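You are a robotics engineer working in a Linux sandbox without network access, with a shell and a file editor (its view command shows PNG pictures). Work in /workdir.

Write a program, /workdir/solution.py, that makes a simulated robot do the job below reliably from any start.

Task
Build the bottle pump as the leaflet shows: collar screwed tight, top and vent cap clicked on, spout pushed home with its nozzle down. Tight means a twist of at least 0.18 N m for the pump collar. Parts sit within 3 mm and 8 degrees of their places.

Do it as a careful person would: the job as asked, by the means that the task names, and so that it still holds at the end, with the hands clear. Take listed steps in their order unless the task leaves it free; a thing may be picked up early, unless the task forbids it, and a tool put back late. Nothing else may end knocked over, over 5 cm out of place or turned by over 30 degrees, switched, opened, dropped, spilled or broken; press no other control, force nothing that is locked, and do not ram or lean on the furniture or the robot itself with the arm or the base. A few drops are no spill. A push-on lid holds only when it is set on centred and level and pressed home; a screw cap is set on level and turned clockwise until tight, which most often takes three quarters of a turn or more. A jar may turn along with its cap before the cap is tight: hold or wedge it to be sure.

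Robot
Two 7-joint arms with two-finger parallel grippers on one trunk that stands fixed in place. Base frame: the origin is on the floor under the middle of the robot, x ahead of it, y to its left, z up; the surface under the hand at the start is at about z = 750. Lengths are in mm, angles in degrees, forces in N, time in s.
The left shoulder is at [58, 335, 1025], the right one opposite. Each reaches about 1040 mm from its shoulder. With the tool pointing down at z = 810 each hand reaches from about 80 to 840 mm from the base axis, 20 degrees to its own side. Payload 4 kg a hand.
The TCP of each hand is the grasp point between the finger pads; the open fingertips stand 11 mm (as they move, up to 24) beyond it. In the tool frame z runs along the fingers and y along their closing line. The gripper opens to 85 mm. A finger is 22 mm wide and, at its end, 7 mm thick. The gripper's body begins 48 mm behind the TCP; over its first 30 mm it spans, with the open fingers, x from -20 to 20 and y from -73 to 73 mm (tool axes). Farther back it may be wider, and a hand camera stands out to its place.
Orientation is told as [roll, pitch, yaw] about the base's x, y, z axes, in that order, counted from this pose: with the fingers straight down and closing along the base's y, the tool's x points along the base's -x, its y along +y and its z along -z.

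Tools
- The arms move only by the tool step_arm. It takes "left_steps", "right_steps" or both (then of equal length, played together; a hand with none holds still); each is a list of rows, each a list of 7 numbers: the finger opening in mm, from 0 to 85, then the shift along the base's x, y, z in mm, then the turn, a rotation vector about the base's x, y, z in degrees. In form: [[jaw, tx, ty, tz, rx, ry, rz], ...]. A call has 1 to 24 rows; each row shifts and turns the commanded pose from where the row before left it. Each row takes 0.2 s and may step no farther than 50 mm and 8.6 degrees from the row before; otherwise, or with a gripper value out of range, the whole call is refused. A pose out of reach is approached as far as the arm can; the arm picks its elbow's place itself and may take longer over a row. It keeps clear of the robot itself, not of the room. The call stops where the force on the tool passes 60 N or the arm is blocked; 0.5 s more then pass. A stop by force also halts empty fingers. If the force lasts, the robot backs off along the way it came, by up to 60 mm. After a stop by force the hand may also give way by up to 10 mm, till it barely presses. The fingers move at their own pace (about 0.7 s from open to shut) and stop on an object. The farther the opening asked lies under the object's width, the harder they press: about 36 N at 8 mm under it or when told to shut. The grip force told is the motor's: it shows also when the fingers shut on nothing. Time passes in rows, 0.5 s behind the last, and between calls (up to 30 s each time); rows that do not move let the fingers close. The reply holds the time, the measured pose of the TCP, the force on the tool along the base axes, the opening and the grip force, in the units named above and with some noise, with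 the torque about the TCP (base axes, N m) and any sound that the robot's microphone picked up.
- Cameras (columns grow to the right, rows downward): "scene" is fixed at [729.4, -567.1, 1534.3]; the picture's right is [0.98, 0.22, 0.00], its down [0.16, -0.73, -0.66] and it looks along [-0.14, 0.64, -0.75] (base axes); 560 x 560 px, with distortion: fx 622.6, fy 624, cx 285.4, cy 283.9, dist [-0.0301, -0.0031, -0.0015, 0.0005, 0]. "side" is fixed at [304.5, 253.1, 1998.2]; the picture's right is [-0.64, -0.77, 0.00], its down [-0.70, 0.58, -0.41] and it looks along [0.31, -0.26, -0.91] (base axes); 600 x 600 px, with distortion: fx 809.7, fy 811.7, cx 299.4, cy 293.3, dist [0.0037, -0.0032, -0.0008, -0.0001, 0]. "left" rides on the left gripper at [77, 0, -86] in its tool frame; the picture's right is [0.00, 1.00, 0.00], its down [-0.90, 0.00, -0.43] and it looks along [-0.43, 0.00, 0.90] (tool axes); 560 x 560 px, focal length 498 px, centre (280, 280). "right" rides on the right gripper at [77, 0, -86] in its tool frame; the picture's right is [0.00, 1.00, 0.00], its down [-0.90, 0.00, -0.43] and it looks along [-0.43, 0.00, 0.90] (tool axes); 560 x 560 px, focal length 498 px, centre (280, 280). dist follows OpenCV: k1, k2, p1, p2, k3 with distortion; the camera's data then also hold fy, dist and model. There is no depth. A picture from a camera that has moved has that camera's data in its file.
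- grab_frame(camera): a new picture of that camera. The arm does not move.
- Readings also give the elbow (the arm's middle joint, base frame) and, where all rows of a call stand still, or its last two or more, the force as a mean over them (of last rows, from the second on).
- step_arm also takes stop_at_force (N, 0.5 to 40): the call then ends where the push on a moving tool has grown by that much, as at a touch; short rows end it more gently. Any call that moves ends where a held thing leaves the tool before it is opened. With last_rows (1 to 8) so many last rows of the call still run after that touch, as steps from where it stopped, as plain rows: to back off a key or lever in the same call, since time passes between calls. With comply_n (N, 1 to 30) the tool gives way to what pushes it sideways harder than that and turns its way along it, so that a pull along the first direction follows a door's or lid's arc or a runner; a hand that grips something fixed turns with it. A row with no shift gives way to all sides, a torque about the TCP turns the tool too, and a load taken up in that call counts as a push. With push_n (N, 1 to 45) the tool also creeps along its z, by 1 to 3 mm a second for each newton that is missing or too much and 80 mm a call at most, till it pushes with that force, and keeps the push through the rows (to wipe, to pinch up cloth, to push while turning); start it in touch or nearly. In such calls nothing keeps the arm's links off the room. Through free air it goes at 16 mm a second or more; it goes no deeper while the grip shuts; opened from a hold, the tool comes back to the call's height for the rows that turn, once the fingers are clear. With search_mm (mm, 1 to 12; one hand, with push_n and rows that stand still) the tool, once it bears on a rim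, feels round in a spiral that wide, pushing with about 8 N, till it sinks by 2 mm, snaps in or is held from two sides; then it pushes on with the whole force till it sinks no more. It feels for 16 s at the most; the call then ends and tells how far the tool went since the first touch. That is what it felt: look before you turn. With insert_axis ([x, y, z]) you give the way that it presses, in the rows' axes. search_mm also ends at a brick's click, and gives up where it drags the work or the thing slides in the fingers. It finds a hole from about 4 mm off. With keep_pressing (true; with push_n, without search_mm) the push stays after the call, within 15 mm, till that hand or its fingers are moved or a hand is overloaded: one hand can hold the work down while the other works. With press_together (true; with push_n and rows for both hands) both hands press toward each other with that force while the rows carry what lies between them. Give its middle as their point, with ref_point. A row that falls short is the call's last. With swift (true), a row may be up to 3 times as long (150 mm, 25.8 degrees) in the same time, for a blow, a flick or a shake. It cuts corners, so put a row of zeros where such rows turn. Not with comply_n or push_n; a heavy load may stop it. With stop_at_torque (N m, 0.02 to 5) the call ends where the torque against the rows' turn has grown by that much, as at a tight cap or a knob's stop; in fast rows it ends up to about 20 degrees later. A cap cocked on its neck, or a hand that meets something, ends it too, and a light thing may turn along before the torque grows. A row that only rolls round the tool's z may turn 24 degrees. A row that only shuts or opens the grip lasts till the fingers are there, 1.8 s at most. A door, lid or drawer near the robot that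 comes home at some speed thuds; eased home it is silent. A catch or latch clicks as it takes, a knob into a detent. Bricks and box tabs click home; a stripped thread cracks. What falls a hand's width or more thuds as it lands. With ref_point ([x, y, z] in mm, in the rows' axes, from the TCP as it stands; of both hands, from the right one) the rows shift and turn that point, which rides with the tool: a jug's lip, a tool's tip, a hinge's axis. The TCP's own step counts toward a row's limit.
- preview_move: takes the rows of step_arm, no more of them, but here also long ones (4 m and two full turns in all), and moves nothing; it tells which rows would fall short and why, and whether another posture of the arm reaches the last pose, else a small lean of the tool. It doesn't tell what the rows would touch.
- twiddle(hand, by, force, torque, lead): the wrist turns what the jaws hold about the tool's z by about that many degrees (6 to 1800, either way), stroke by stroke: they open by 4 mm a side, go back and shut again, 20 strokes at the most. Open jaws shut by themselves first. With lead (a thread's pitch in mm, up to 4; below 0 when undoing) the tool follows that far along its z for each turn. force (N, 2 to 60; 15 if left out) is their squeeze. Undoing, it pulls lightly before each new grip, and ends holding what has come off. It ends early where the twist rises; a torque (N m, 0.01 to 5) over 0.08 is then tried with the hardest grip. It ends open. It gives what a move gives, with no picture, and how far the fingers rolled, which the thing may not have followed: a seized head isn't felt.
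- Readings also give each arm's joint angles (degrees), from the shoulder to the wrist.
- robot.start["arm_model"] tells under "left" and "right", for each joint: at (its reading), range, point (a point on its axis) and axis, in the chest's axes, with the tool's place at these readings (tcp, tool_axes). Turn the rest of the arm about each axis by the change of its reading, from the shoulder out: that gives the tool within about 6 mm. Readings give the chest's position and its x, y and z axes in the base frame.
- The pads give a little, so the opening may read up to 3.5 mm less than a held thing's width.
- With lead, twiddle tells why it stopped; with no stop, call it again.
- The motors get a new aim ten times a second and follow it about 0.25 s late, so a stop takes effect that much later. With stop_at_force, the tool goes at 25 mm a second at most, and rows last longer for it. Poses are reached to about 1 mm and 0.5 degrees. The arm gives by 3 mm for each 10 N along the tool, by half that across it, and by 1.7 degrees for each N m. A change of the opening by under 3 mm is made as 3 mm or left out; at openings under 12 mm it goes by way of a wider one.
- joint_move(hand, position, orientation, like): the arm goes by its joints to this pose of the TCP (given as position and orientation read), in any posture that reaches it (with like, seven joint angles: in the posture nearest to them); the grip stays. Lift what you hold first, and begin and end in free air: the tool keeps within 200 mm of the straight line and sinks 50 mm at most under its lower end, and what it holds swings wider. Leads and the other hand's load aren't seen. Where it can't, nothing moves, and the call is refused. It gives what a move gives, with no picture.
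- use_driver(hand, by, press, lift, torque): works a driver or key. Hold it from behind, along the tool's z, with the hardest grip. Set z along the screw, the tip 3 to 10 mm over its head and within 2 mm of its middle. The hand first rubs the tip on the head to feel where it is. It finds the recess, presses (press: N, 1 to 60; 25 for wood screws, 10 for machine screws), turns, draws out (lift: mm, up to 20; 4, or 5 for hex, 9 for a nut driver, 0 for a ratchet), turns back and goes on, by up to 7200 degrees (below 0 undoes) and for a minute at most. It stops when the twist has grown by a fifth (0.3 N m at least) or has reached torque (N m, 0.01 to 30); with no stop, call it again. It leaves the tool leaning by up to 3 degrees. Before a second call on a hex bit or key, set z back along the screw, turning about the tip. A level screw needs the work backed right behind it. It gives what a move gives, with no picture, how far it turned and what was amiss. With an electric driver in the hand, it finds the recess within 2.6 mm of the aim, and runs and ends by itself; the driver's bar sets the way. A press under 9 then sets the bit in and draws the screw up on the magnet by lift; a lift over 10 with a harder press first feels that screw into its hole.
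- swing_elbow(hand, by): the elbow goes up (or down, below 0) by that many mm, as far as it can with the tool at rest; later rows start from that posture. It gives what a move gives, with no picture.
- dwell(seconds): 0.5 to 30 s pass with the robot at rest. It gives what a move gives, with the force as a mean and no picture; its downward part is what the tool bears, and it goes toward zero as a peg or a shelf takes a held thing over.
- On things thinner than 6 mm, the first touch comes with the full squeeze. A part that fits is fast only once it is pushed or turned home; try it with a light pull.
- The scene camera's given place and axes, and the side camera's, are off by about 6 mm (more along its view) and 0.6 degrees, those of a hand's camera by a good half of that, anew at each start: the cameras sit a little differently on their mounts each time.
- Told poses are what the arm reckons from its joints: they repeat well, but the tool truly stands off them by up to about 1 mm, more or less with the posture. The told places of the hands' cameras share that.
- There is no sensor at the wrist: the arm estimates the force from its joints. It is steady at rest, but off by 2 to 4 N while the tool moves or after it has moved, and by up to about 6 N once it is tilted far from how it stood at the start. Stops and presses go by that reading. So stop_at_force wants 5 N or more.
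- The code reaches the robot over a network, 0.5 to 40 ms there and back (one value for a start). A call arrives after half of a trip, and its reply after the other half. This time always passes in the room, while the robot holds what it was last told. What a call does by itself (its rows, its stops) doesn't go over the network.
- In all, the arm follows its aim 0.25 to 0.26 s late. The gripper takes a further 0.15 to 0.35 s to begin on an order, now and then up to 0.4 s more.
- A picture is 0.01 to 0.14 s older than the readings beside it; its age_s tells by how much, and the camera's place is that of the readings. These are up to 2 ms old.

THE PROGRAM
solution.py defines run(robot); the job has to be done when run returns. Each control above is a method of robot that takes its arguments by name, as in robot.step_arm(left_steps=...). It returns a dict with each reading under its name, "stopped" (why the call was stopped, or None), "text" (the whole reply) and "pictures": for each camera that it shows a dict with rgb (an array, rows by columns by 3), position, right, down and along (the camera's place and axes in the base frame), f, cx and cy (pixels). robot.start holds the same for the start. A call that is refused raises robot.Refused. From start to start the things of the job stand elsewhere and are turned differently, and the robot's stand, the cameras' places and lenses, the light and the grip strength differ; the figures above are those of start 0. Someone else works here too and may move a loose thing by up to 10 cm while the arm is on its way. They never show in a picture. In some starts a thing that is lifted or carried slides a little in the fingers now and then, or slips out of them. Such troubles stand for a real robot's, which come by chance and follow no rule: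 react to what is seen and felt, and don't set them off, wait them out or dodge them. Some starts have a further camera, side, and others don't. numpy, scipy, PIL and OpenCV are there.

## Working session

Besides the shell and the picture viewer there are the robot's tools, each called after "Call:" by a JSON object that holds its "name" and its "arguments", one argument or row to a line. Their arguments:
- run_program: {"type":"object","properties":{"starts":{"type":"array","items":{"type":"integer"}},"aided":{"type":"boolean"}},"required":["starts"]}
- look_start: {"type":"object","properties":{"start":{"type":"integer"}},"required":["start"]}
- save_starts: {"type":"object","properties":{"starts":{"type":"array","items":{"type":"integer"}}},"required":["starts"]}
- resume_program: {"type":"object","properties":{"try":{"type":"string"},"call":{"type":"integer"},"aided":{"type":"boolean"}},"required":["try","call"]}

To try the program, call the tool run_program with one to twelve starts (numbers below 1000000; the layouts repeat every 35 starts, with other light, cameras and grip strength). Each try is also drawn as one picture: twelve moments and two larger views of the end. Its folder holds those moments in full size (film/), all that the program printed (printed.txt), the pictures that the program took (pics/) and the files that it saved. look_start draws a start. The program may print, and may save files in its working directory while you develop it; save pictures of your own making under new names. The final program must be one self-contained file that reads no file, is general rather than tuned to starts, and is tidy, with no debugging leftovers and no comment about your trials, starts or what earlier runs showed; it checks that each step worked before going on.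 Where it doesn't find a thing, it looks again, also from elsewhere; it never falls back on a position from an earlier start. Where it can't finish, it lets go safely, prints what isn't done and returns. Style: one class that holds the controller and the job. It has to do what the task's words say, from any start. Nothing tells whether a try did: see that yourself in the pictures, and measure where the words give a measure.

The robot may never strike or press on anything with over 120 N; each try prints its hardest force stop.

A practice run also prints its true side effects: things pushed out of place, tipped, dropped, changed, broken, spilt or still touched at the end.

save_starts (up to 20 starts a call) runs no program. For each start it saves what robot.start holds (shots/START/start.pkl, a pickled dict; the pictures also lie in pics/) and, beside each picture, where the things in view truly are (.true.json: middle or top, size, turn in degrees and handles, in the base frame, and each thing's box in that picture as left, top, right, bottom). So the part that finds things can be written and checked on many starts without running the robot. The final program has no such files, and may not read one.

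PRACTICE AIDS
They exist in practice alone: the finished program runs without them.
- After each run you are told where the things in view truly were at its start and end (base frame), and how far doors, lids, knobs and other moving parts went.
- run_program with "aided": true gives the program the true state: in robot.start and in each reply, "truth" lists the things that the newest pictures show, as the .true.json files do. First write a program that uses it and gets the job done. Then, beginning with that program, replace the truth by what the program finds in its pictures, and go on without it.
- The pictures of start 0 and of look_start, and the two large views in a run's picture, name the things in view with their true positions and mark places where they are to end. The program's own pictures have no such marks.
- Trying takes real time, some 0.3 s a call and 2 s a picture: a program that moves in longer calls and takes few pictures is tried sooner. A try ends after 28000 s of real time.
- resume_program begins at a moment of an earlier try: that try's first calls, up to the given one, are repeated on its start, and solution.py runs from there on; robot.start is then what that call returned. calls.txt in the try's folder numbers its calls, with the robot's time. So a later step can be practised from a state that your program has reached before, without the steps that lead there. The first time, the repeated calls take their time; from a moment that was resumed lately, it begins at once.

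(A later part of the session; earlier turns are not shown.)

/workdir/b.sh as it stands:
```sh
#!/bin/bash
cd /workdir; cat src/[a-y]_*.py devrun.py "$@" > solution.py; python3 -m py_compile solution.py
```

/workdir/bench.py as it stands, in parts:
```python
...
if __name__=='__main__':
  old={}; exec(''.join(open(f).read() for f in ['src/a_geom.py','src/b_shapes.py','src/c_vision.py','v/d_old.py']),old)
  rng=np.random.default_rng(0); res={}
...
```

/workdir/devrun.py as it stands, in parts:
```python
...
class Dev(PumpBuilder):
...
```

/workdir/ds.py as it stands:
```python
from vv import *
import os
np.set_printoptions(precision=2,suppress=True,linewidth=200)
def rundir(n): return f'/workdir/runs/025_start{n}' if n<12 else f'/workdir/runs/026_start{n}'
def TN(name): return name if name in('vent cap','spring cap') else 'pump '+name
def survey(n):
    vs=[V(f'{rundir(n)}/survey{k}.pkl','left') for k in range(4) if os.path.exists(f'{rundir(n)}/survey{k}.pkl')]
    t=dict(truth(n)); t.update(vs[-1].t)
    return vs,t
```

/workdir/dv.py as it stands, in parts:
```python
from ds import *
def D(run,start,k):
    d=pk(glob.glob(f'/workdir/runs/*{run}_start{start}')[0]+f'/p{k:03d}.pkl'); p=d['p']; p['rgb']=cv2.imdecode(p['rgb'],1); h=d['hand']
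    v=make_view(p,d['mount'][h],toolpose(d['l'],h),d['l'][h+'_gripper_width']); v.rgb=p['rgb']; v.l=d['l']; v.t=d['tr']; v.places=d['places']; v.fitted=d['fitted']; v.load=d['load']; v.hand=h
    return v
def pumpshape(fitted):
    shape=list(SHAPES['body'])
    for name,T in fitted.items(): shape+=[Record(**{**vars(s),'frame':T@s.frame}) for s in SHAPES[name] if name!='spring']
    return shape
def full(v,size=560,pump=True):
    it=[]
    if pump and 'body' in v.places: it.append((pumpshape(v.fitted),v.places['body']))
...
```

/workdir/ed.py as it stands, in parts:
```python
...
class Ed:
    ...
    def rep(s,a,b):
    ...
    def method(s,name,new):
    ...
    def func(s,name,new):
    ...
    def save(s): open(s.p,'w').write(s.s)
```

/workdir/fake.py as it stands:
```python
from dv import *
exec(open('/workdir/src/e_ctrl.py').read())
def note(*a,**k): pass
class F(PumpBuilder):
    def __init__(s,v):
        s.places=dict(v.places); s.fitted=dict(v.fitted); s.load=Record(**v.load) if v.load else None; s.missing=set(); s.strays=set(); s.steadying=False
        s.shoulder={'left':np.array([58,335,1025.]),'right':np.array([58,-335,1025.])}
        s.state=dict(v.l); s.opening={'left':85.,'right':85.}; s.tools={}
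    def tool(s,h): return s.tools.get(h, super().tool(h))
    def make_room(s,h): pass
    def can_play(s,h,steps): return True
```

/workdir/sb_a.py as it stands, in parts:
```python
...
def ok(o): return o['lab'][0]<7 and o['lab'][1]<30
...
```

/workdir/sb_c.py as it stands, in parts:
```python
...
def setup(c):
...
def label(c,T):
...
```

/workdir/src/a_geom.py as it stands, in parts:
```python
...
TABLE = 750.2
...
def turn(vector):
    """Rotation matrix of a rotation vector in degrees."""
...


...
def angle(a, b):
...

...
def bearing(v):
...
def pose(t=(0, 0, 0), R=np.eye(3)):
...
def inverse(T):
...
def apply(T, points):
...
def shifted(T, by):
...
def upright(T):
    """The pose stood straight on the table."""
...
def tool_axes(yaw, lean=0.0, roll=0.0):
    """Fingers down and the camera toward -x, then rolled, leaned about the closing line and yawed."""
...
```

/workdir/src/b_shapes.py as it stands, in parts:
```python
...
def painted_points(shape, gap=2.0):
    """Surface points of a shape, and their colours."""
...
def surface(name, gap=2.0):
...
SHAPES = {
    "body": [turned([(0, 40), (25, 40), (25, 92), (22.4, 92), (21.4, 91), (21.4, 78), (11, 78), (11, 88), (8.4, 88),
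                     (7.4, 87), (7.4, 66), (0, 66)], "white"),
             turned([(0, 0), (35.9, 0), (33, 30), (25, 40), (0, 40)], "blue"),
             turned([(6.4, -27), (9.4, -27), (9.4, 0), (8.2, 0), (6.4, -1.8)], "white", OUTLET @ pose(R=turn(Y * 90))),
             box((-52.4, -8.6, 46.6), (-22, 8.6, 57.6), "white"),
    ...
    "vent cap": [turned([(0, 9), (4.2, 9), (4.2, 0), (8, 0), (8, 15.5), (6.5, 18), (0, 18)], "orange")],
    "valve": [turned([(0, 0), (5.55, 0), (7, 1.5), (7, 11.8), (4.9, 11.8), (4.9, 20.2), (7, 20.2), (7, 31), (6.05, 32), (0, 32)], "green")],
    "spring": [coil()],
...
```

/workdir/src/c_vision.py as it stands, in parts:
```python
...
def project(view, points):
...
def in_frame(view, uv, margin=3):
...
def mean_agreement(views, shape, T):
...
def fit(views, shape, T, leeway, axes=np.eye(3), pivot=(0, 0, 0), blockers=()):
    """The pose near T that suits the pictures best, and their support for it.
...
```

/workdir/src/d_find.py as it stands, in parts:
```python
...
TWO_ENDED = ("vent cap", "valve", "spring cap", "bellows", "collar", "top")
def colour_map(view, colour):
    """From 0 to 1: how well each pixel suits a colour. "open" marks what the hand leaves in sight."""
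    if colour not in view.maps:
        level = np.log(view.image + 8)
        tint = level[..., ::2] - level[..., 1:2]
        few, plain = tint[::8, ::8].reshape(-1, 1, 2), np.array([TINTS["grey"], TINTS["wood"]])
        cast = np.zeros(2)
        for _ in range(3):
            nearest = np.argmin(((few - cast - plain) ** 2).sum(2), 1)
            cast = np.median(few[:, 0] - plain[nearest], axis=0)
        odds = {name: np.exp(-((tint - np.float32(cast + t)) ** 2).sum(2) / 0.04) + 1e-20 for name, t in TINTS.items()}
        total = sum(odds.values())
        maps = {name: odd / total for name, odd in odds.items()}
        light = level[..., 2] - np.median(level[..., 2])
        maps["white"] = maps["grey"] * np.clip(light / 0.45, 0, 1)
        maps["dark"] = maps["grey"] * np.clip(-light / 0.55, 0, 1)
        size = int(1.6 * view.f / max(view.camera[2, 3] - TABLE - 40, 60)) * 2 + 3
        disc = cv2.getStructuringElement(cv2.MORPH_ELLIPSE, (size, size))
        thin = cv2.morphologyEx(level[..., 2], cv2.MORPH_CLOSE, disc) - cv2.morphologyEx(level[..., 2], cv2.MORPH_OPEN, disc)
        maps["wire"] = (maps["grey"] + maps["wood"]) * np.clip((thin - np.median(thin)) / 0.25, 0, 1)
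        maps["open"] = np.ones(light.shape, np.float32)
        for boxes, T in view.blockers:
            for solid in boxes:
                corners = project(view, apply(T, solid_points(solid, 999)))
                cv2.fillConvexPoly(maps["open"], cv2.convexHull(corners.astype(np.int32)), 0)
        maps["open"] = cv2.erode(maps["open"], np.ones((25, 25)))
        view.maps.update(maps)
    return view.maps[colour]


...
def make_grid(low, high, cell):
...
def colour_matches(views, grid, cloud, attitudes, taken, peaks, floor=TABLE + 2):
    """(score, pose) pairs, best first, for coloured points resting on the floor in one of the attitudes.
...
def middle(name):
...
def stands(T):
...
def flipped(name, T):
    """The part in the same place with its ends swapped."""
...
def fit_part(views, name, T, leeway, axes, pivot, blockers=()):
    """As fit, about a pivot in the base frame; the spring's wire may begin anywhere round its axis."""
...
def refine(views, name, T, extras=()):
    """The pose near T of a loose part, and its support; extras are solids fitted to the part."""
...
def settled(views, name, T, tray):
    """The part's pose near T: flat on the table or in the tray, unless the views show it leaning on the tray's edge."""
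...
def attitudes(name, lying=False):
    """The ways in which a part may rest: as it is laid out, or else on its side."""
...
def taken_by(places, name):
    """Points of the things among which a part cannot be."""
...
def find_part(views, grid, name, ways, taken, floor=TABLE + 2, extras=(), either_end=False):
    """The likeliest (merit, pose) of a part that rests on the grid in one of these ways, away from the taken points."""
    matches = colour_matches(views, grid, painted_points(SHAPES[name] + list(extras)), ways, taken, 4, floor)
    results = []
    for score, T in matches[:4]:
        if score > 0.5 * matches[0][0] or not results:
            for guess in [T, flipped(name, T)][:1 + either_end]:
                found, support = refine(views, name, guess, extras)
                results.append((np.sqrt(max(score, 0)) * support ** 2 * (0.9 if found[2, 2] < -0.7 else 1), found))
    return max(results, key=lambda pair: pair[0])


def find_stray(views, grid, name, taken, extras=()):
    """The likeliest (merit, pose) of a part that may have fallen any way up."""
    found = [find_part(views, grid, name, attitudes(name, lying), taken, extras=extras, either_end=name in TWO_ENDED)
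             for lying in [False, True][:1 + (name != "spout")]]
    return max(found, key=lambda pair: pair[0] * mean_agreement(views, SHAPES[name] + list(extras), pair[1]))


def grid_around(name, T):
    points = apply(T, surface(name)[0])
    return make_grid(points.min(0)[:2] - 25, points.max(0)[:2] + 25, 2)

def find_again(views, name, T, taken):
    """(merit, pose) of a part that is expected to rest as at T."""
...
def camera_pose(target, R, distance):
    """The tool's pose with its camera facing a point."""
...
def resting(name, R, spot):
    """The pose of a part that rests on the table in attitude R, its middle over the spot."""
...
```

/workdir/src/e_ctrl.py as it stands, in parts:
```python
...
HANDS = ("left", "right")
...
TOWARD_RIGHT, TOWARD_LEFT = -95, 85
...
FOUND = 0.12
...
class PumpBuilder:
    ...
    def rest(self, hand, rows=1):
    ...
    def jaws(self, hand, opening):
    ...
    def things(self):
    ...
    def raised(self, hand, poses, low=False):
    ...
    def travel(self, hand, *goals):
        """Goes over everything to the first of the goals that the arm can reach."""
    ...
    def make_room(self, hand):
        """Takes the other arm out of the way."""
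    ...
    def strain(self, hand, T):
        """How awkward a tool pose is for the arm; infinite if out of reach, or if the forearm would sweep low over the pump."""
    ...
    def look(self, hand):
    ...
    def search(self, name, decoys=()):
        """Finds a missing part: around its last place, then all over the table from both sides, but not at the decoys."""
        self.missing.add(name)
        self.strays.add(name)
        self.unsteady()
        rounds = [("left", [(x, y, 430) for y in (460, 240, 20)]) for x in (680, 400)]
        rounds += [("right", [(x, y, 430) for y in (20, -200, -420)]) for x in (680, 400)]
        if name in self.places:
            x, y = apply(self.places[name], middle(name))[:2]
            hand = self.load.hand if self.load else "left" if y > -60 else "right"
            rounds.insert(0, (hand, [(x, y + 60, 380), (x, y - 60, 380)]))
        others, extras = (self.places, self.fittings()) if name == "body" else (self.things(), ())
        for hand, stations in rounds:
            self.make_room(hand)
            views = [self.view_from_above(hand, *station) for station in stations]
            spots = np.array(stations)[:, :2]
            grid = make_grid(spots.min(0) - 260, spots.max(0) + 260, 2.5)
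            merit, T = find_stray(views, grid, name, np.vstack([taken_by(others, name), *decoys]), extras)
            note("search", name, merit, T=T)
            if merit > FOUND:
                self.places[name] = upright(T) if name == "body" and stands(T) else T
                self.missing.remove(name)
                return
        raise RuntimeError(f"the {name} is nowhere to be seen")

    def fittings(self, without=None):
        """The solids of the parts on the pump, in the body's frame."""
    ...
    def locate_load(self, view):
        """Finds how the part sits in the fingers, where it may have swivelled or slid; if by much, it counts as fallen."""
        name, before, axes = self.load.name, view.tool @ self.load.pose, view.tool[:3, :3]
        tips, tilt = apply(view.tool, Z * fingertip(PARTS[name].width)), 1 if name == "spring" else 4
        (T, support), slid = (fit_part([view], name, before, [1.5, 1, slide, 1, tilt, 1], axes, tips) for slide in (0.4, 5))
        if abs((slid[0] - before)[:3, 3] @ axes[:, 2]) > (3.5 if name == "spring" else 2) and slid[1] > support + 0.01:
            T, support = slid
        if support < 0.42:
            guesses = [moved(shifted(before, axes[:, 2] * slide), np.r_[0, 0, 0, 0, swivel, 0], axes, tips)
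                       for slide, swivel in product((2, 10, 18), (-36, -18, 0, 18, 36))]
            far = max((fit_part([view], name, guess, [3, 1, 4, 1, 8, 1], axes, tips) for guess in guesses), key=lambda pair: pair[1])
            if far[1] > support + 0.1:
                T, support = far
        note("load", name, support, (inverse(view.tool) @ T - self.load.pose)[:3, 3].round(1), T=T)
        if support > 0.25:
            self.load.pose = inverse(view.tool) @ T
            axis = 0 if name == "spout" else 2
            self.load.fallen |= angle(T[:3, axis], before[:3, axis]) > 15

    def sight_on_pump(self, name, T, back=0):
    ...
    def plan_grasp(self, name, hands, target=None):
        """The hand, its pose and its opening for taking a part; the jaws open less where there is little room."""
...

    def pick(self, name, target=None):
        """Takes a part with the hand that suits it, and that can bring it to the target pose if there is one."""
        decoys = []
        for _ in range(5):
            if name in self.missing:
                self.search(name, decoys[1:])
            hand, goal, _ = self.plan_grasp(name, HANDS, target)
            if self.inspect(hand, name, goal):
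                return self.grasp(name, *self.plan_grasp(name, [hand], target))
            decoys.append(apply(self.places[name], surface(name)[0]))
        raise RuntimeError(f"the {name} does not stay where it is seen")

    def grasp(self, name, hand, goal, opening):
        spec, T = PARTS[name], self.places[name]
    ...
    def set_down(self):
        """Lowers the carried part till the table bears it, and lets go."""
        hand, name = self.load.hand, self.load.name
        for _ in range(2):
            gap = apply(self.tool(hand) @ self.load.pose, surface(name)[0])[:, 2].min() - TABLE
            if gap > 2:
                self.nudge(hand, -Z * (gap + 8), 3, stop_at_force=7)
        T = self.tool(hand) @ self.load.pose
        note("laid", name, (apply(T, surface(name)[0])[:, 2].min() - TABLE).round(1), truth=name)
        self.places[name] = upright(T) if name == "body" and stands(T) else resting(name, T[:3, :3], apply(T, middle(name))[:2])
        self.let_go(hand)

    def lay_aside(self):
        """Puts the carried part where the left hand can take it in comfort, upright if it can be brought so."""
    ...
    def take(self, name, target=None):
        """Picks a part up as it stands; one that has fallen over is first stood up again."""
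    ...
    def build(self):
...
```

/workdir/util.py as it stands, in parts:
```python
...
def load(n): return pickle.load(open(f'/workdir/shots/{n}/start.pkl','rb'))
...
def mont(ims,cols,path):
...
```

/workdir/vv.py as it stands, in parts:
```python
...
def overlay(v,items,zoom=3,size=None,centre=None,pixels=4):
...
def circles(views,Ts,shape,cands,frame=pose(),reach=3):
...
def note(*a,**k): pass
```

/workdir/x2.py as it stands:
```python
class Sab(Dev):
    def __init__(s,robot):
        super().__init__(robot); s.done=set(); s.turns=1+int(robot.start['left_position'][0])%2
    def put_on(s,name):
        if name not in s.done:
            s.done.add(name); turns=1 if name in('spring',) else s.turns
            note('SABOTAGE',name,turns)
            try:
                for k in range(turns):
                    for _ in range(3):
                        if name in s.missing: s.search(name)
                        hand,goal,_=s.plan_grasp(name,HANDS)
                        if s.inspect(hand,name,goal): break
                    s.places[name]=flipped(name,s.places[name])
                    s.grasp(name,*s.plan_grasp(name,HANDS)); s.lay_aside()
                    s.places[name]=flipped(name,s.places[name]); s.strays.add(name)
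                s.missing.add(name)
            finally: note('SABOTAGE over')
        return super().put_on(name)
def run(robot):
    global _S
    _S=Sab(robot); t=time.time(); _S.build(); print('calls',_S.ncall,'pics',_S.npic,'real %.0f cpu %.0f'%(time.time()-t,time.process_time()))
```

View /workdir/v/a.png

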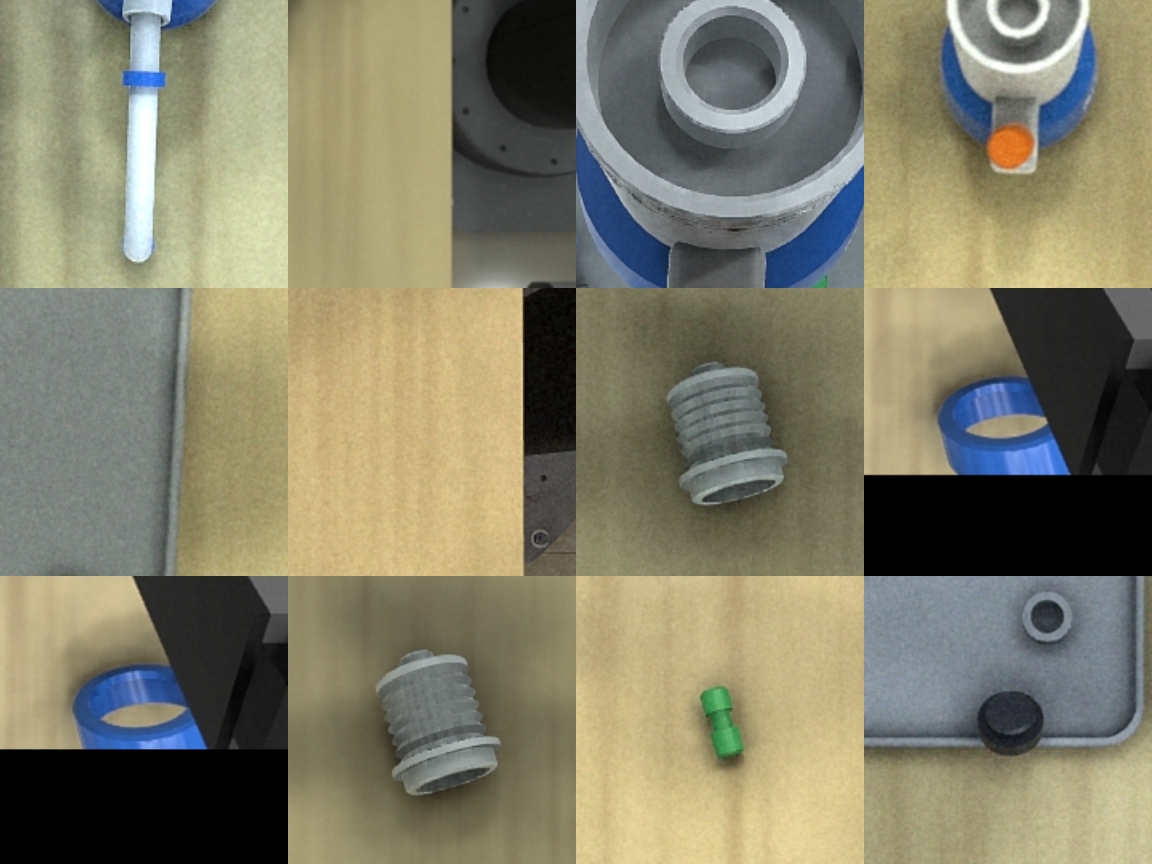

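```bash
cd /workdir && cat > e.py <<'E'
from ed import *
e=Ed('d_find.py')
e.rep('''        maps["white"] = maps["grey"] * np.clip(light / 0.45, 0, 1)
''','''        scale = view.f / max(view.camera[2, 3] - TABLE - 40, 60)
        on_wood = cv2.morphologyEx(cv2.blur(maps["wood"], (9, 9)), cv2.MORPH_CLOSE, np.ones((int(40 * scale) * 2 + 1,) * 2))
        maps["white"] = maps["grey"] * np.clip((light + 0.5 * on_wood) / 0.45, 0, 1)
''')
e.rep('''        size = int(1.6 * view.f / max(view.camera[2, 3] - TABLE - 40, 60)) * 2 + 3
        disc = cv2.getStructuringElement(cv2.MORPH_ELLIPSE, (size, size))
''','''        disc = cv2.getStructuringElement(cv2.MORPH_ELLIPSE, (int(1.6 * scale) * 2 + 3,) * 2)
''')
e.func('find_stray','''def find_stray(views, grid, name, taken, extras=()):
    """The likeliest (merit, pose) of a part that may have fallen any way up; where the taken points show, it is not sought."""
    for view in views:
        uv, free = project(view, taken), np.ones_like(colour_map(view, "open"))
        free[tuple(uv[in_frame(view, uv, 0)].astype(int).T[::-1])] = 0
        view.maps["open"] *= cv2.morphologyEx(free, cv2.MORPH_OPEN, np.ones((11, 11)))
    found = [find_part(views, grid, name, attitudes(name, lying), taken, extras=extras, either_end=name in TWO_ENDED)
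             for lying in [False, True][:1 + (name != "spout")]]
    return max(found, key=lambda pair: pair[0] * mean_agreement(views, SHAPES[name] + list(extras), pair[1]))
''')
e.save()
e=Ed('e_ctrl.py')
e.method('inspect','''    def sightings(self, hand, name, stations, finder):
        """Looks at a part from each station (a list of tool poses that would do); tells whether it stayed where it was seen."""
        taken = taken_by(self.places if name == "body" else self.things(), name)
        self.opening[hand], views = 85.0, []
        for station in stations:
            self.travel(hand, *station)
            views.append(self.look(hand))
            last = self.places[name]
            merit, T = finder(views, last, taken)
            note("inspect", name, merit, T=T)
            if merit < FOUND:
                self.missing.add(name)
                return False
            self.places[name] = T
        self.places[name] = settled(views, name, T, self.places.get("tray"))
        note("both", name, T=self.places[name])
        return np.linalg.norm(apply(T, middle(name)) - apply(last, middle(name))) < 6

    def inspect(self, name, target):
        """Two close looks on the way to a grasp; returns the hand that took them if the part is there."""
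        hand, goal, _ = self.plan_grasp(name, HANDS, target)
        rise = (apply(self.places[name], surface(name)[0])[:, 2].max() - goal[2, 3] + 36) / -goal[2, 2]
        aside = 50 * np.sign((self.shoulder[hand] - goal[:3, 3]) @ goal[:3, 1])
        stations = [[goal @ pose((0, aside * share, -rise - 55 * share)) for share in shares] for shares in ((1, 0.6, 0.3), (0,))]
        return self.sightings(hand, name, stations, lambda views, T, taken: find_again(views[-1:], name, T, taken)) and [hand]

    def inspect_stray(self, name):
        """Looks from straight above and aslant at a part that may lie any way up; returns the hands if it is there."""
        centre, distance = apply(self.places[name], middle(name)), 135 + np.ptp(surface(name)[0], axis=0).max()
        hand = "left" if centre[1] > -60 else "right"
        self.make_room(hand)
        stations = [sorted((self.raised(hand, [camera_pose(centre, tool_axes(yaw, lean), distance)])[0] for yaw in range(0, 360, 45)),
                           key=lambda T: self.strain(hand, T) + T[2, 3] / 30) for lean in (25, -10)]
        extras = self.fittings() if name == "body" else ()
        return self.sightings(hand, name, stations, lambda views, T, taken: find_stray(views, grid_around(name, T), name, taken, extras)) and HANDS
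''')
e.method('pick','''    def pick(self, name, target=None):
        """Takes a part with the hand that suits it, and that can bring it to the target pose if there is one."""
        decoys = []
        for _ in range(5):
            if name in self.missing:
                self.search(name, decoys[1:])
            hands = self.inspect_stray(name) if name in self.strays else self.inspect(name, target)
            if hands:
                return self.grasp(name, *self.plan_grasp(name, hands, target))
            if name in self.missing:
                decoys.append(apply(self.places[name], surface(name)[0]))
        raise RuntimeError(f"the {name} does not stay where it is seen")
''')
e.rep('''            if far[1] > support + 0.1:
                T, support = far
''','''            if far[1] > support + 0.1:
                T, support = far
        if name in self.strays and name in TWO_ENDED:
            reverse = fit_part([view], name, flipped(name, T), [1.5, 1, 2, 1, 4, 1], axes, tips)
            note("reverse", name, support, reverse[1])
            if reverse[1] > support + 0.05:
                T, support = reverse
''')
e.rep('''        self.places[name] = upright(T) if name == "body" and stands(T) else resting(name, T[:3, :3], apply(T, middle(name))[:2])
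''','''        self.places[name] = upright(T) if name == "body" and stands(T) else resting(name, T[:3, :3], apply(T, middle(name))[:2])
        if name != "spout" and not stands(T):
            self.strays.add(name)
''')
e.save()
E
./py e.py; cat > t.py <<'E'
from dv import *
up,dn=pk('valve.pkl')
for lab,L in (('up',up[:12]),('down',dn[:6])):
    for run,st,a,b in L:
        vs=[D(run,st,a),D(run,st,b)]; t=vs[1].t['pump valve']
        T=pose(np.r_[t['centre'][:2],t['foot_top_z'][1]-32])
        r=[refine(vs,'valve',g) for g in (T,flipped('valve',T))]
        r2=[fit(vs[1:],SHAPES['valve'],g,[2,2,0,0,0,0]) for g in (T,flipped('valve',T))]
        print(lab,run,st,b,'both',[round(x[1],2) for x in r],'agree',[round(mean_agreement(vs,SHAPES['valve'],x[0]),2) for x in r],'flat',[round(x[1],2) for x in r2])
E
./py t.py
```

```text
up 033 3 24 both [np.float64(0.68), np.float64(0.61)] agree [np.float64(0.59), np.float64(0.55)] flat [np.float64(0.68), np.float64(0.61)]
up 033 6 24 both [np.float64(0.73), np.float64(0.64)] agree [np.float64(0.55), np.float64(0.5)] flat [np.float64(0.75), np.float64(0.62)]
up 033 7 24 both [np.float64(0.66), np.float64(0.58)] agree [np.float64(0.61), np.float64(0.57)] flat [np.float64(0.65), np.float64(0.56)]
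up 033 8 24 both [np.float64(0.7), np.float64(0.6)] agree [np.float64(0.67), np.float64(0.62)] flat [np.float64(0.72), np.float64(0.59)]
up 033 8 25 both [np.float64(0.71), np.float64(0.61)] agree [np.float64(0.66), np.float64(0.62)] flat [np.float64(0.69), np.float64(0.63)]
up 033 8 26 both [np.float64(0.72), np.float64(0.62)] agree [np.float64(0.66), np.float64(0.62)] flat [np.float64(0.74), np.float64(0.61)]
up 033 8 33 both [np.float64(0.72), np.float64(0.61)] agree [np.float64(0.68), np.float64(0.63)] flat [np.float64(0.73), np.float64(0.6)]
up 033 9 24 both [np.float64(0.78), np.float64(0.67)] agree [np.float64(0.56), np.float64(0.52)] flat [np.float64(0.78), np.float64(0.62)]
up 034 0 24 both [np.float64(0.68), np.float64(0.59)] agree [np.float64(0.67), np.float64(0.64)] flat [np.float64(0.7), np.float64(0.58)]
up 034 10 24 both [np.float64(0.75), np.float64(0.66)] agree [np.float64(0.62), np.float64(0.57)] flat [np.float64(0.77), np.float64(0.63)]
up 034 12 24 both [np.float64(0.72), np.float64(0.62)] agree [np.float64(0.69), np.float64(0.65)] flat [np.float64(0.69), np.float64(0.58)]
up 034 18 28 both [np.float64(0.8), np.float64(0.67)] agree [np.float64(0.63), np.float64(0.58)] flat [np.float64(0.78), np.float64(0.65)]
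down 038 13 42 both [np.float64(0.72), np.float64(0.75)] agree [np.float64(0.66), np.float64(0.66)] flat [np.float64(0.68), np.float64(0.71)]
down 038 15 46 both [np.float64(0.74), np.float64(0.81)] agree [np.float64(0.68), np.float64(0.7)] flat [np.float64(0.69), np.float64(0.8)]
down 038 15 54 both [np.float64(0.75), np.float64(0.81)] agree [np.float64(0.67), np.float64(0.69)] flat [np.float64(0.69), np.float64(0.78)]
down 038 15 62 both [np.float64(0.78), np.float64(0.8)] agree [np.float64(0.69), np.float64(0.7)] flat [np.float64(0.69), np.float64(0.79)]
down 038 16 44 both [np.float64(0.71), np.float64(0.77)] agree [np.float64(0.73), np.float64(0.75)] flat [np.float64(0.67), np.float64(0.74)]
down 038 16 45 both [np.float64(0.66), np.float64(0.73)] agree [np.float64(0.65), np.float64(0.68)] flat [np.float64(0.71), np.float64(0.78)]
```

```bash
cd /workdir && sed -i 's/(5.55, 0), (7, 1.5)/(5.62, 0), (7, 1.4)/' src/b_shapes.py && sed -i 's/(0.9 if found\[2, 2\] < -0.7 else 1)/(0.96 if found[2, 2] < -0.7 else 1)/' src/d_find.py && cat > sb_e.py <<'E'
from sb_c import *
import sys
def one2(c):
    cv2.setNumThreads(1)
    views,name,things,extras,grid,ctr,vis=setup(c)
    m,T=find_stray(views,grid,name,taken_by(things,name),extras)
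    d,a=label(c,T)
    return '%s %s %d %s %s tilt %d vis %d: merit %.2f (was %.2f) d %.0f a %.0f %s'%(c['kind'],c['run'],c['st'],c['pics'],name,c['t']['tilt'],vis,m,c['merit'],d,a,'' if (d<7 and a<30 and m>.12) or (not vis and m<.12) else '<<<')
if __name__=='__main__':
    L=[c for c in cases if eval(sys.argv[1])]
    with Pool(2) as p:
        for s in p.imap(one2,L): print(s,flush=True)
E
OMP_NUM_THREADS=1 OPENBLAS_NUM_THREADS=1 timeout 500 ./py sb_e.py "c['kind']=='search' and c['name'] in('bellows','valve','spout') and c['run']>'032'"; cat evs.py | head -40
```

```text
search 033 8 [27, 28] valve tilt 0 vis 2: merit 0.34 (was 0.11) d 4 a 10 
search 033 8 [29, 30, 31] valve tilt 0 vis 2: merit 0.36 (was 0.21) d 3 a 9 
search 033 9 [37, 38] bellows tilt 0 vis 2: merit 0.36 (was 0.36) d 1 a 0 
search 034 0 [37, 38] bellows tilt 0 vis 2: merit 0.32 (was 0.32) d 2 a 0 
search 038 11 [34, 35] valve tilt 90 vis 2: merit 0.28 (was 0.52) d 11 a 82 <<<
search 038 11 [79, 80] bellows tilt 96 vis 2: merit 0.33 (was 0.04) d 3 a 3 
search 038 11 [81, 82, 83] bellows tilt 96 vis 0: merit 0.12 (was 0.14) d 624 a 12 
search 038 11 [84, 85] bellows tilt 96 vis 0: merit 0.02 (was 0.08) d 493 a 1 
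search 038 11 [101, 102] bellows tilt 96 vis 0: merit 0.03 (was 0.15) d 694 a 1 
search 038 11 [103, 104] bellows tilt 96 vis 0: merit 0.01 (was 0.07) d 725 a 6 
search 038 13 [39, 40] valve tilt 180 vis 2: merit 0.51 (was 0.50) d 3 a 178 <<<
search 038 13 [72, 73] bellows tilt 95 vis 2: merit 0.27 (was 0.22) d 1 a 3 
search 038 13 [75, 76] bellows tilt 95 vis 0: merit 0.03 (was 0.04) d 565 a 7 
search 038 13 [77, 78, 79] bellows tilt 95 vis 0: merit 0.11 (was 0.04) d 622 a 8 
search 038 13 [80, 81, 82] bellows tilt 95 vis 2: merit 0.14 (was 0.28) d 5 a 91 <<<
search 038 13 [84, 85] bellows tilt 95 vis 0: merit 0.02 (was 0.01) d 592 a 33 
search 038 13 [92, 93, 94] bellows tilt 95 vis 0: merit 0.06 (was 0.04) d 539 a 18 
search 038 13 [95, 96, 97] bellows tilt 95 vis 1: merit 0.12 (was 0.05) d 13 a 93 <<<
search 038 13 [124, 125, 126] bellows tilt 95 vis 0: merit 0.05 (was 0.05) d 541 a 18 
search 038 14 [31, 32] valve tilt 0 vis 2: merit 0.41 (was 0.36) d 3 a 6 
search 038 14 [35, 36] valve tilt 90 vis 2: merit 0.24 (was 0.49) d 14 a 84 <<<
search 038 14 [73, 74] bellows tilt 96 vis 2: merit 0.28 (was 0.22) d 3 a 3 
search 038 15 [43, 44] valve tilt 180 vis 2: merit 0.54 (was 0.51) d 3 a 179 <<<
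search 038 15 [97, 98] bellows tilt 96 vis 2: merit 0.26 (was 0.20) d 5 a 1 
search 038 16 [41, 42] valve tilt 180 vis 2: merit 0.49 (was 0.53) d 2 a 179 <<<
search 038 16 [92, 93] bellows tilt 94 vis 2: merit 0.27 (was 0.06) d 2 a 4 
search 038 16 [94, 95, 96] bellows tilt 94 vis 0: merit 0.13 (was 0.08) d 621 a 8 <<<
search 038 16 [97, 98, 99] bellows tilt 94 vis 2: merit 0.27 (was 0.02) d 2 a 2 
search 038 16 [100, 101, 102] bellows tilt 94 vis 0: merit 0.03 (was 0.07) d 779 a 14 
search 038 16 [103, 104, 105] bellows tilt 94 vis 1: merit 0.09 (was 0.02) d 13 a 77 <<<
search 038 16 [114, 115, 116] bellows tilt 94 vis 0: merit 0.03 (was 0.03) d 790 a 17 
search 038 19 [36, 37] valve tilt 90 vis 2: merit 0.33 (was 0.30) d 11 a 84 <<<
search 038 19 [73, 74] bellows tilt 96 vis 2: merit 0.23 (was 0.17) d 5 a 1 
from ds import *
import sys,time
cv2.setNumThreads(1)
for n in map(int,sys.argv[1:]):
    vs,t=survey(n); t0=time.process_time(); pl=find_furniture(vs); line=[]
    old=pk(f'v/places{n}.pkl')
    for k in ('tray','leaflet'):
        if k in pl and k in old: d=inverse(old[k])@pl[k]; line.append(f"{k[:2]} {np.linalg.norm(d[:2,3]):.0f}/{bearing(d[:3,0]):.0f}")
        else: line.append(f'{k} {k in pl} {k in old}')
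    for name in PARTS:
        m,T=find_part(vs,make_grid(*WORKSPACE,2.5),name,attitudes(name,False),pl)
        c=np.array(t[TN(name)]['centre']); e=c-apply(T,middle(name)); pl[name]=T
        line.append(f"{name[:3]} {m:.2f} {np.linalg.norm(e):2.0f}")
    print(n,' | '.join(line),'%.0fs'%(time.process_time()-t0),flush=True)
```

```bash
cd /workdir && cat > t.py <<'E'
from sb_c import *
ims=[]
for c in cases:
    if c['kind']=='search' and c['name']=='valve' and c['t']['tilt']==90:
        views,name,things,extras,grid,ctr,vis=setup(c)
        ms=colour_matches(views,grid,painted_points(SHAPES[name]),attitudes(name,True),taken_by(things,name),4)
        for score,T in ms[:4]:
            for g in (T,flipped(name,T)):
                F,s=refine(views,name,g); print(c['st'],'%.2f %.2f %.2f'%(score,s,mean_agreement(views,SHAPES[name],F)),np.round(label(c,F)),np.round(label(c,g)))
        m,F=find_part(views,grid,name,attitudes(name,True),taken_by(things,name),either_end=True)
        ims+=[overlay(v,[(SHAPES[name],F)],300) for v in views]
mont(ims,6,'v/a.png')
E
./py t.py
```

```text
11 0.74 0.73 0.26 [4. 0.] [3. 0.]
11 0.74 0.69 0.25 [3. 1.] [3. 0.]
11 0.71 0.73 0.26 [4. 0.] [3. 0.]
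11 0.71 0.69 0.25 [3. 1.] [3. 0.]
11 0.67 0.73 0.26 [4. 0.] [3. 0.]
11 0.67 0.70 0.25 [3. 1.] [3. 0.]
11 0.67 0.73 0.26 [4. 0.] [3. 0.]
11 0.67 0.69 0.25 [3. 1.] [3. 0.]
14 0.70 0.71 0.27 [3. 4.] [2. 0.]
14 0.70 0.74 0.29 [3. 4.] [2. 0.]
14 0.68 0.70 0.27 [3. 3.] [2. 0.]
14 0.68 0.74 0.30 [3. 4.] [2. 0.]
14 0.65 0.70 0.27 [3. 4.] [4. 0.]
14 0.65 0.74 0.30 [3. 4.] [4. 0.]
14 0.64 0.71 0.28 [3. 3.] [2. 0.]
14 0.64 0.73 0.29 [3. 4.] [2. 0.]
19 0.73 0.73 0.26 [2. 2.] [3. 0.]
19 0.73 0.68 0.23 [2. 0.] [3. 0.]
19 0.70 0.73 0.26 [2. 2.] [3. 0.]
19 0.70 0.67 0.23 [3. 0.] [3. 0.]
19 0.67 0.73 0.26 [2. 2.] [3. 0.]
19 0.67 0.68 0.22 [3. 0.] [3. 0.]
19 0.65 0.72 0.26 [2. 2.] [3. 0.]
19 0.65 0.67 0.23 [3. 0.] [3. 0.]
```

View /workdir/v/a.png

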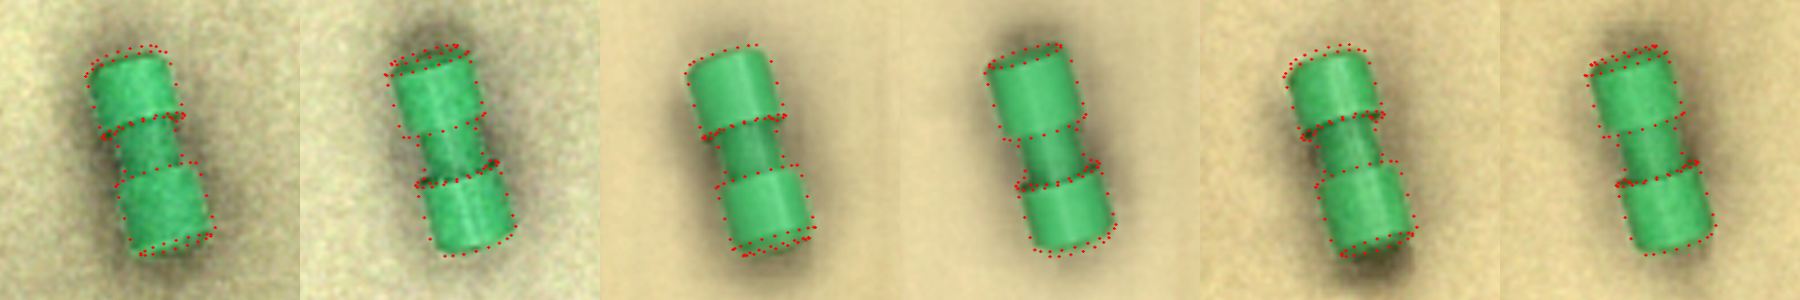

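```bash
cd /workdir && cat > t.py <<'E'
from sb_a import *
def mk(a,b,c,d,two=True):
    def sel(out):
        out=[o for o in out if o['src'][0]!='last']
        f=lambda o:max(o['score'],1e-3)**a*o['sup']**b*max(o['agree'],1e-3)**c*max(np.mean(o['share']),1e-3)**d
        return max(out,key=f)
    return sel
V=[r for r in R if any(ok(o) and o['src'][0]!='last' for o in r['out']) and not(r['name']=='valve' and r['t']['tilt']>170)]
print(len(V))
res=[]
for a,b,c,d in product((0,.5,1),(1,2,3),(0,.5,1),(0,1,2)):
    s=mk(a,b,c,d); bad=[r for r in V if not ok(s(r['out']))]
    res.append((len(bad),a,b,c,d,' '.join(r['name'][:3]+r['name'][7:8]+r['kind'][0] for r in bad)))
for x in sorted(res)[:14]: print(x)
for x in res:
    if x[1:5] in((.5,2,1,0),(.5,2,0,0)): print('*',x)
E
./py t.py; cat > t1.py <<'E'
from dv import *
vs=[];Ts=[]
for run,st,ks in (('038',11,(36,37)),('038',13,(37,38)),('038',15,(41,42)),('038',16,(39,40)),('038',19,(40,41))):
    w=[D(run,st,k) for k in ks]; T0=w[0].places['valve']
    T,s=refine(w,'valve',shifted(T0,np.array(w[0].t['pump valve']['centre'])-apply(T0,middle('valve')))); T2,s2=refine(w,'valve',flipped('valve',T)); print(st,round(s,2),round(s2,2))
    if s2>s: T=T2
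    vs+=w; Ts+=[T,T]
circles(vs,Ts,SHAPES['valve'],[(7,11.8),(7,20.2),(7,1.4),(7,31),(6.05,32),(5.62,0)])
E
./py t1.py
```

```text
213
(13, 0, 2, 0.5, 2, 'sprci sprci sprci sprcs sprci sprci sprci coli coli topi topi topi topi')
(13, 0, 3, 0, 2, 'sprci sprci sprci sprcs sprci sprci sprci coli coli topi topi topi topi')
(13, 0, 3, 0.5, 2, 'sprci sprci sprci sprcs sprci sprci sprci coli coli topi topi topi topi')
(13, 0.5, 1, 0.5, 1, 'sprci sprci sprci sprcs sprci sprci sprci coli coli topi topi topi topi')
(13, 0.5, 1, 0.5, 2, 'venps sprci sprci sprci sprci sprci coli coli topi topi topi topi bels')
(13, 0.5, 2, 0, 2, 'sprci sprci sprci sprci sprci sprci coli coli topi topi topi topi bels')
(13, 0.5, 2, 0.5, 2, 'sprci sprci sprci sprcs sprci sprci sprci coli coli topi topi topi topi')
(13, 0.5, 3, 0, 2, 'sprci sprci sprci sprcs sprci sprci sprci coli coli topi topi topi topi')
(13, 0.5, 3, 0.5, 2, 'sprci sprci sprci sprcs sprci sprci sprci coli coli topi topi topi topi')
(13, 1, 2, 0.5, 2, 'sprci sprci sprci sprcs sprci sprci sprci coli coli topi topi topi topi')
(13, 1, 2, 1, 2, 'sprci sprci sprci sprcs sprci sprci sprci coli coli topi topi topi topi')
(13, 1, 3, 0, 2, 'sprci sprci sprci sprcs sprci sprci sprci coli coli topi topi topi topi')
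(13, 1, 3, 0.5, 2, 'sprci sprci sprci sprcs sprci sprci sprci coli coli topi topi topi topi')
(14, 0, 1, 0, 1, 'sprcs sprci sprci sprci sprci sprci sprci coli coli topi topi topi topi bels')
* (15, 0.5, 2, 0, 0, 'sprci sprci sprci sprcs sprci sprci sprci coli coli coli topi topi topi topi topi')
* (18, 0.5, 2, 1, 0, 'sprci sprci sprci sprcs sprci sprci sprci coli coli sprci coli topi topi topi topi topi sprci vals')
11 0.72 0.68
13 0.74 0.68
15 0.78 0.73
16 0.77 0.68
19 0.77 0.69
  (7,11.8) -> (6.90,11.36) n=500 sup=0.93
  (7,20.2) -> (6.82,19.87) n=387 sup=0.76
  (7,1.4) -> (6.78,1.85) n=387 sup=0.85
  (7,31) -> (7.03,31.01) n=671 sup=0.86
  (6.05,32) -> (6.09,32.16) n=720 sup=0.77
  (5.62,0) -> (5.20,0.01) n=120 sup=0.89
```

```bash
cd /workdir && cat > e.py <<'E'
from ed import *
e=Ed('b_shapes.py')
e.rep("(7, 11.8), (4.9, 11.8), (4.9, 20.2), (7, 20.2)","(7, 11.4), (4.9, 11.4), (4.9, 20.2), (7, 20.2)")
e.save()
e=Ed('d_find.py')
e.rep("    return max(found, key=lambda pair: pair[0] * mean_agreement(views, SHAPES[name] + list(extras), pair[1]))","    return best_of(found)")
e.rep("    return max(results, key=lambda pair: pair[0])","    return best_of(results)")
e.s=e.s.replace("    return best_of(found)","    return max(found, key=lambda pair: pair[0])").replace("    return best_of(results)","    return max(results, key=lambda pair: pair[0])")
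e.save()
e=Ed('c_vision.py')
e.func('mean_agreement','')
e.s=e.s.replace('\n\n\n\n\n\n','\n\n\n')
e.save()
E
./py e.py; grep -n -B4 -A3 'def moved' src/c_vision.py
cat > mkx3.py <<'E'
import sys
from util import *
keys={tuple(np.round(load(n)['left_position'][:2]).astype(int).tolist()):n for n in map(int,sys.argv[1:])}
open('x3.py','w').write('SAB=%r\n'%keys+'''
class Sab(Dev):
    def __init__(s,robot,n):
        super().__init__(robot); s.done=set(); s.rng=np.random.default_rng(n+SEED); s.n=n
    def drop(s,name):
        if name in s.done: return
        s.done.add(name); note('SABOTAGE',name)
        try:
            hand=s.take(name); T=s.tool(hand); goals=[]
            for k in range(40):
                p=T[:3,3]+(np.array([430,0,0])-T[:3,3])*[1,1,0]*s.rng.uniform(0,.6)
                tilt={'body':35,'spout':20,'collar':70,'top':70,'spring cap':70}.get(name,50)
                G=s.raised(hand,[pose(p,turn(turn(Z*s.rng.uniform(0,360))@X*tilt)@T[:3,:3])])[0]
                if s.strain(hand,G)<9 and G[2,3]<TABLE+(150 if name=='body' else 100): goals.append(G)
            s.travel(hand,*goals[:6])
            s.places[name]=s.tool(hand)@s.load.pose; s.load=None; s.missing.add(name); s.jaws(hand,85); s.rest(hand,3)
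        finally: note('SABOTAGE over')
    def put_on(s,name):
        s.drop(name); return super().put_on(name)
    def stand_body(s,h):
        if h==TOWARD_LEFT and s.n%2 and 'body' not in s.done: s.drop('body'); raise RuntimeError('dropped')
        return super().stand_body(h)
    def push_spout_home(s):
        s.drop('spout'); return super().push_spout_home()
SEED=0
def run(robot):
    global _S
    n=next((n for k,n in SAB.items() if np.abs(np.array(robot.start['left_position'][:2])-k).max()<1.5),None)
    _S=Dev(robot) if n is None else Sab(robot,n); t=time.time(); _S.build(); print('sab',n,'calls',_S.ncall,'pics',_S.npic,'real %.0f cpu %.0f'%(time.time()-t,time.process_time()))
''')
E
./py mkx3.py 17 20 21 22 && ./b.sh x3.py && head -1 x3.py && cat > t.py <<'E'
from fake import *
import time
v=D('038',13,72); s=F(v); s.unlucky=[]; s.strays={'bellows'}; s.places['bellows']=find_stray([D('038',13,72),D('038',13,73)],make_grid((200,100),(600,400),2.5),'bellows',taken_by(s.things(),'bellows'))[1]
t=time.time(); h,G,o=s.plan_grasp('bellows',HANDS); print(h,o,angle(G[:3,2],-Z),(inverse(s.places['bellows'])@G)[:3,3].round(),time.time()-t)
def tr(hand,*g): print(hand,[(x[:3,3].round(),round(bearing(-x[:3,0])),round(s.strain(hand,x),1)) for x in g[:3]])
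s.travel=tr; s.look=lambda h:v
print(s.inspect_stray('bellows'))
v=D('034',0,23); s=F(v); s.unlucky=[]
for n in ('valve','spring','spring cap','bellows','collar','top','spout'):
    t=time.time(); h,G,o=s.plan_grasp(n,HANDS); print(n,h,o,round(angle(G[:3,2],-Z)),round(time.time()-t,1))
E
./py t.py
```

```text
70-    m = sample(edge_map(view, blur), uv)
71-    return (m[..., 0] * (normals[:, 0] ** 2 - normals[:, 1] ** 2) + m[..., 1] * 2 * normals[:, 0] * normals[:, 1]) * in_frame(view, uv)
72-
73-
74:def moved(T, p, axes, centre):
75-    """T shifted by p[:3] along the axes and turned by p[3:] about them, round the centre."""
76-    R = turn(axes @ p[3:])
77-    return pose(centre - R @ centre + axes @ p[:3], R) @ T
SAB={(429, 332): 17, (412, 205): 20, (461, 425): 21, (396, 234): 22}
left 53.0 38.000000000146684 [-11.   0.  38.] 0.4324378967285156
left [(array([348., 203., 855.]), -135, np.float64(0.5)), (array([370., 257., 855.]), 90, np.float64(0.6)), (array([370., 194., 855.]), -90, np.float64(1.3))]
left [(array([391., 226., 858.]), 180, np.float64(0.0)), (array([385., 211., 858.]), 135, np.float64(0.1)), (array([385., 240., 858.]), -135, np.float64(0.4))]
('left', 'right')
valve left 25.0 1 0.4
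spring left 39.4 8 0.3
spring cap left 41.0 17 1.2
bellows left 53.0 0 0.2
collar right 69.0 1 3.2
top right 63.0 1 4.0
spout left 23.0 8 7.3
```

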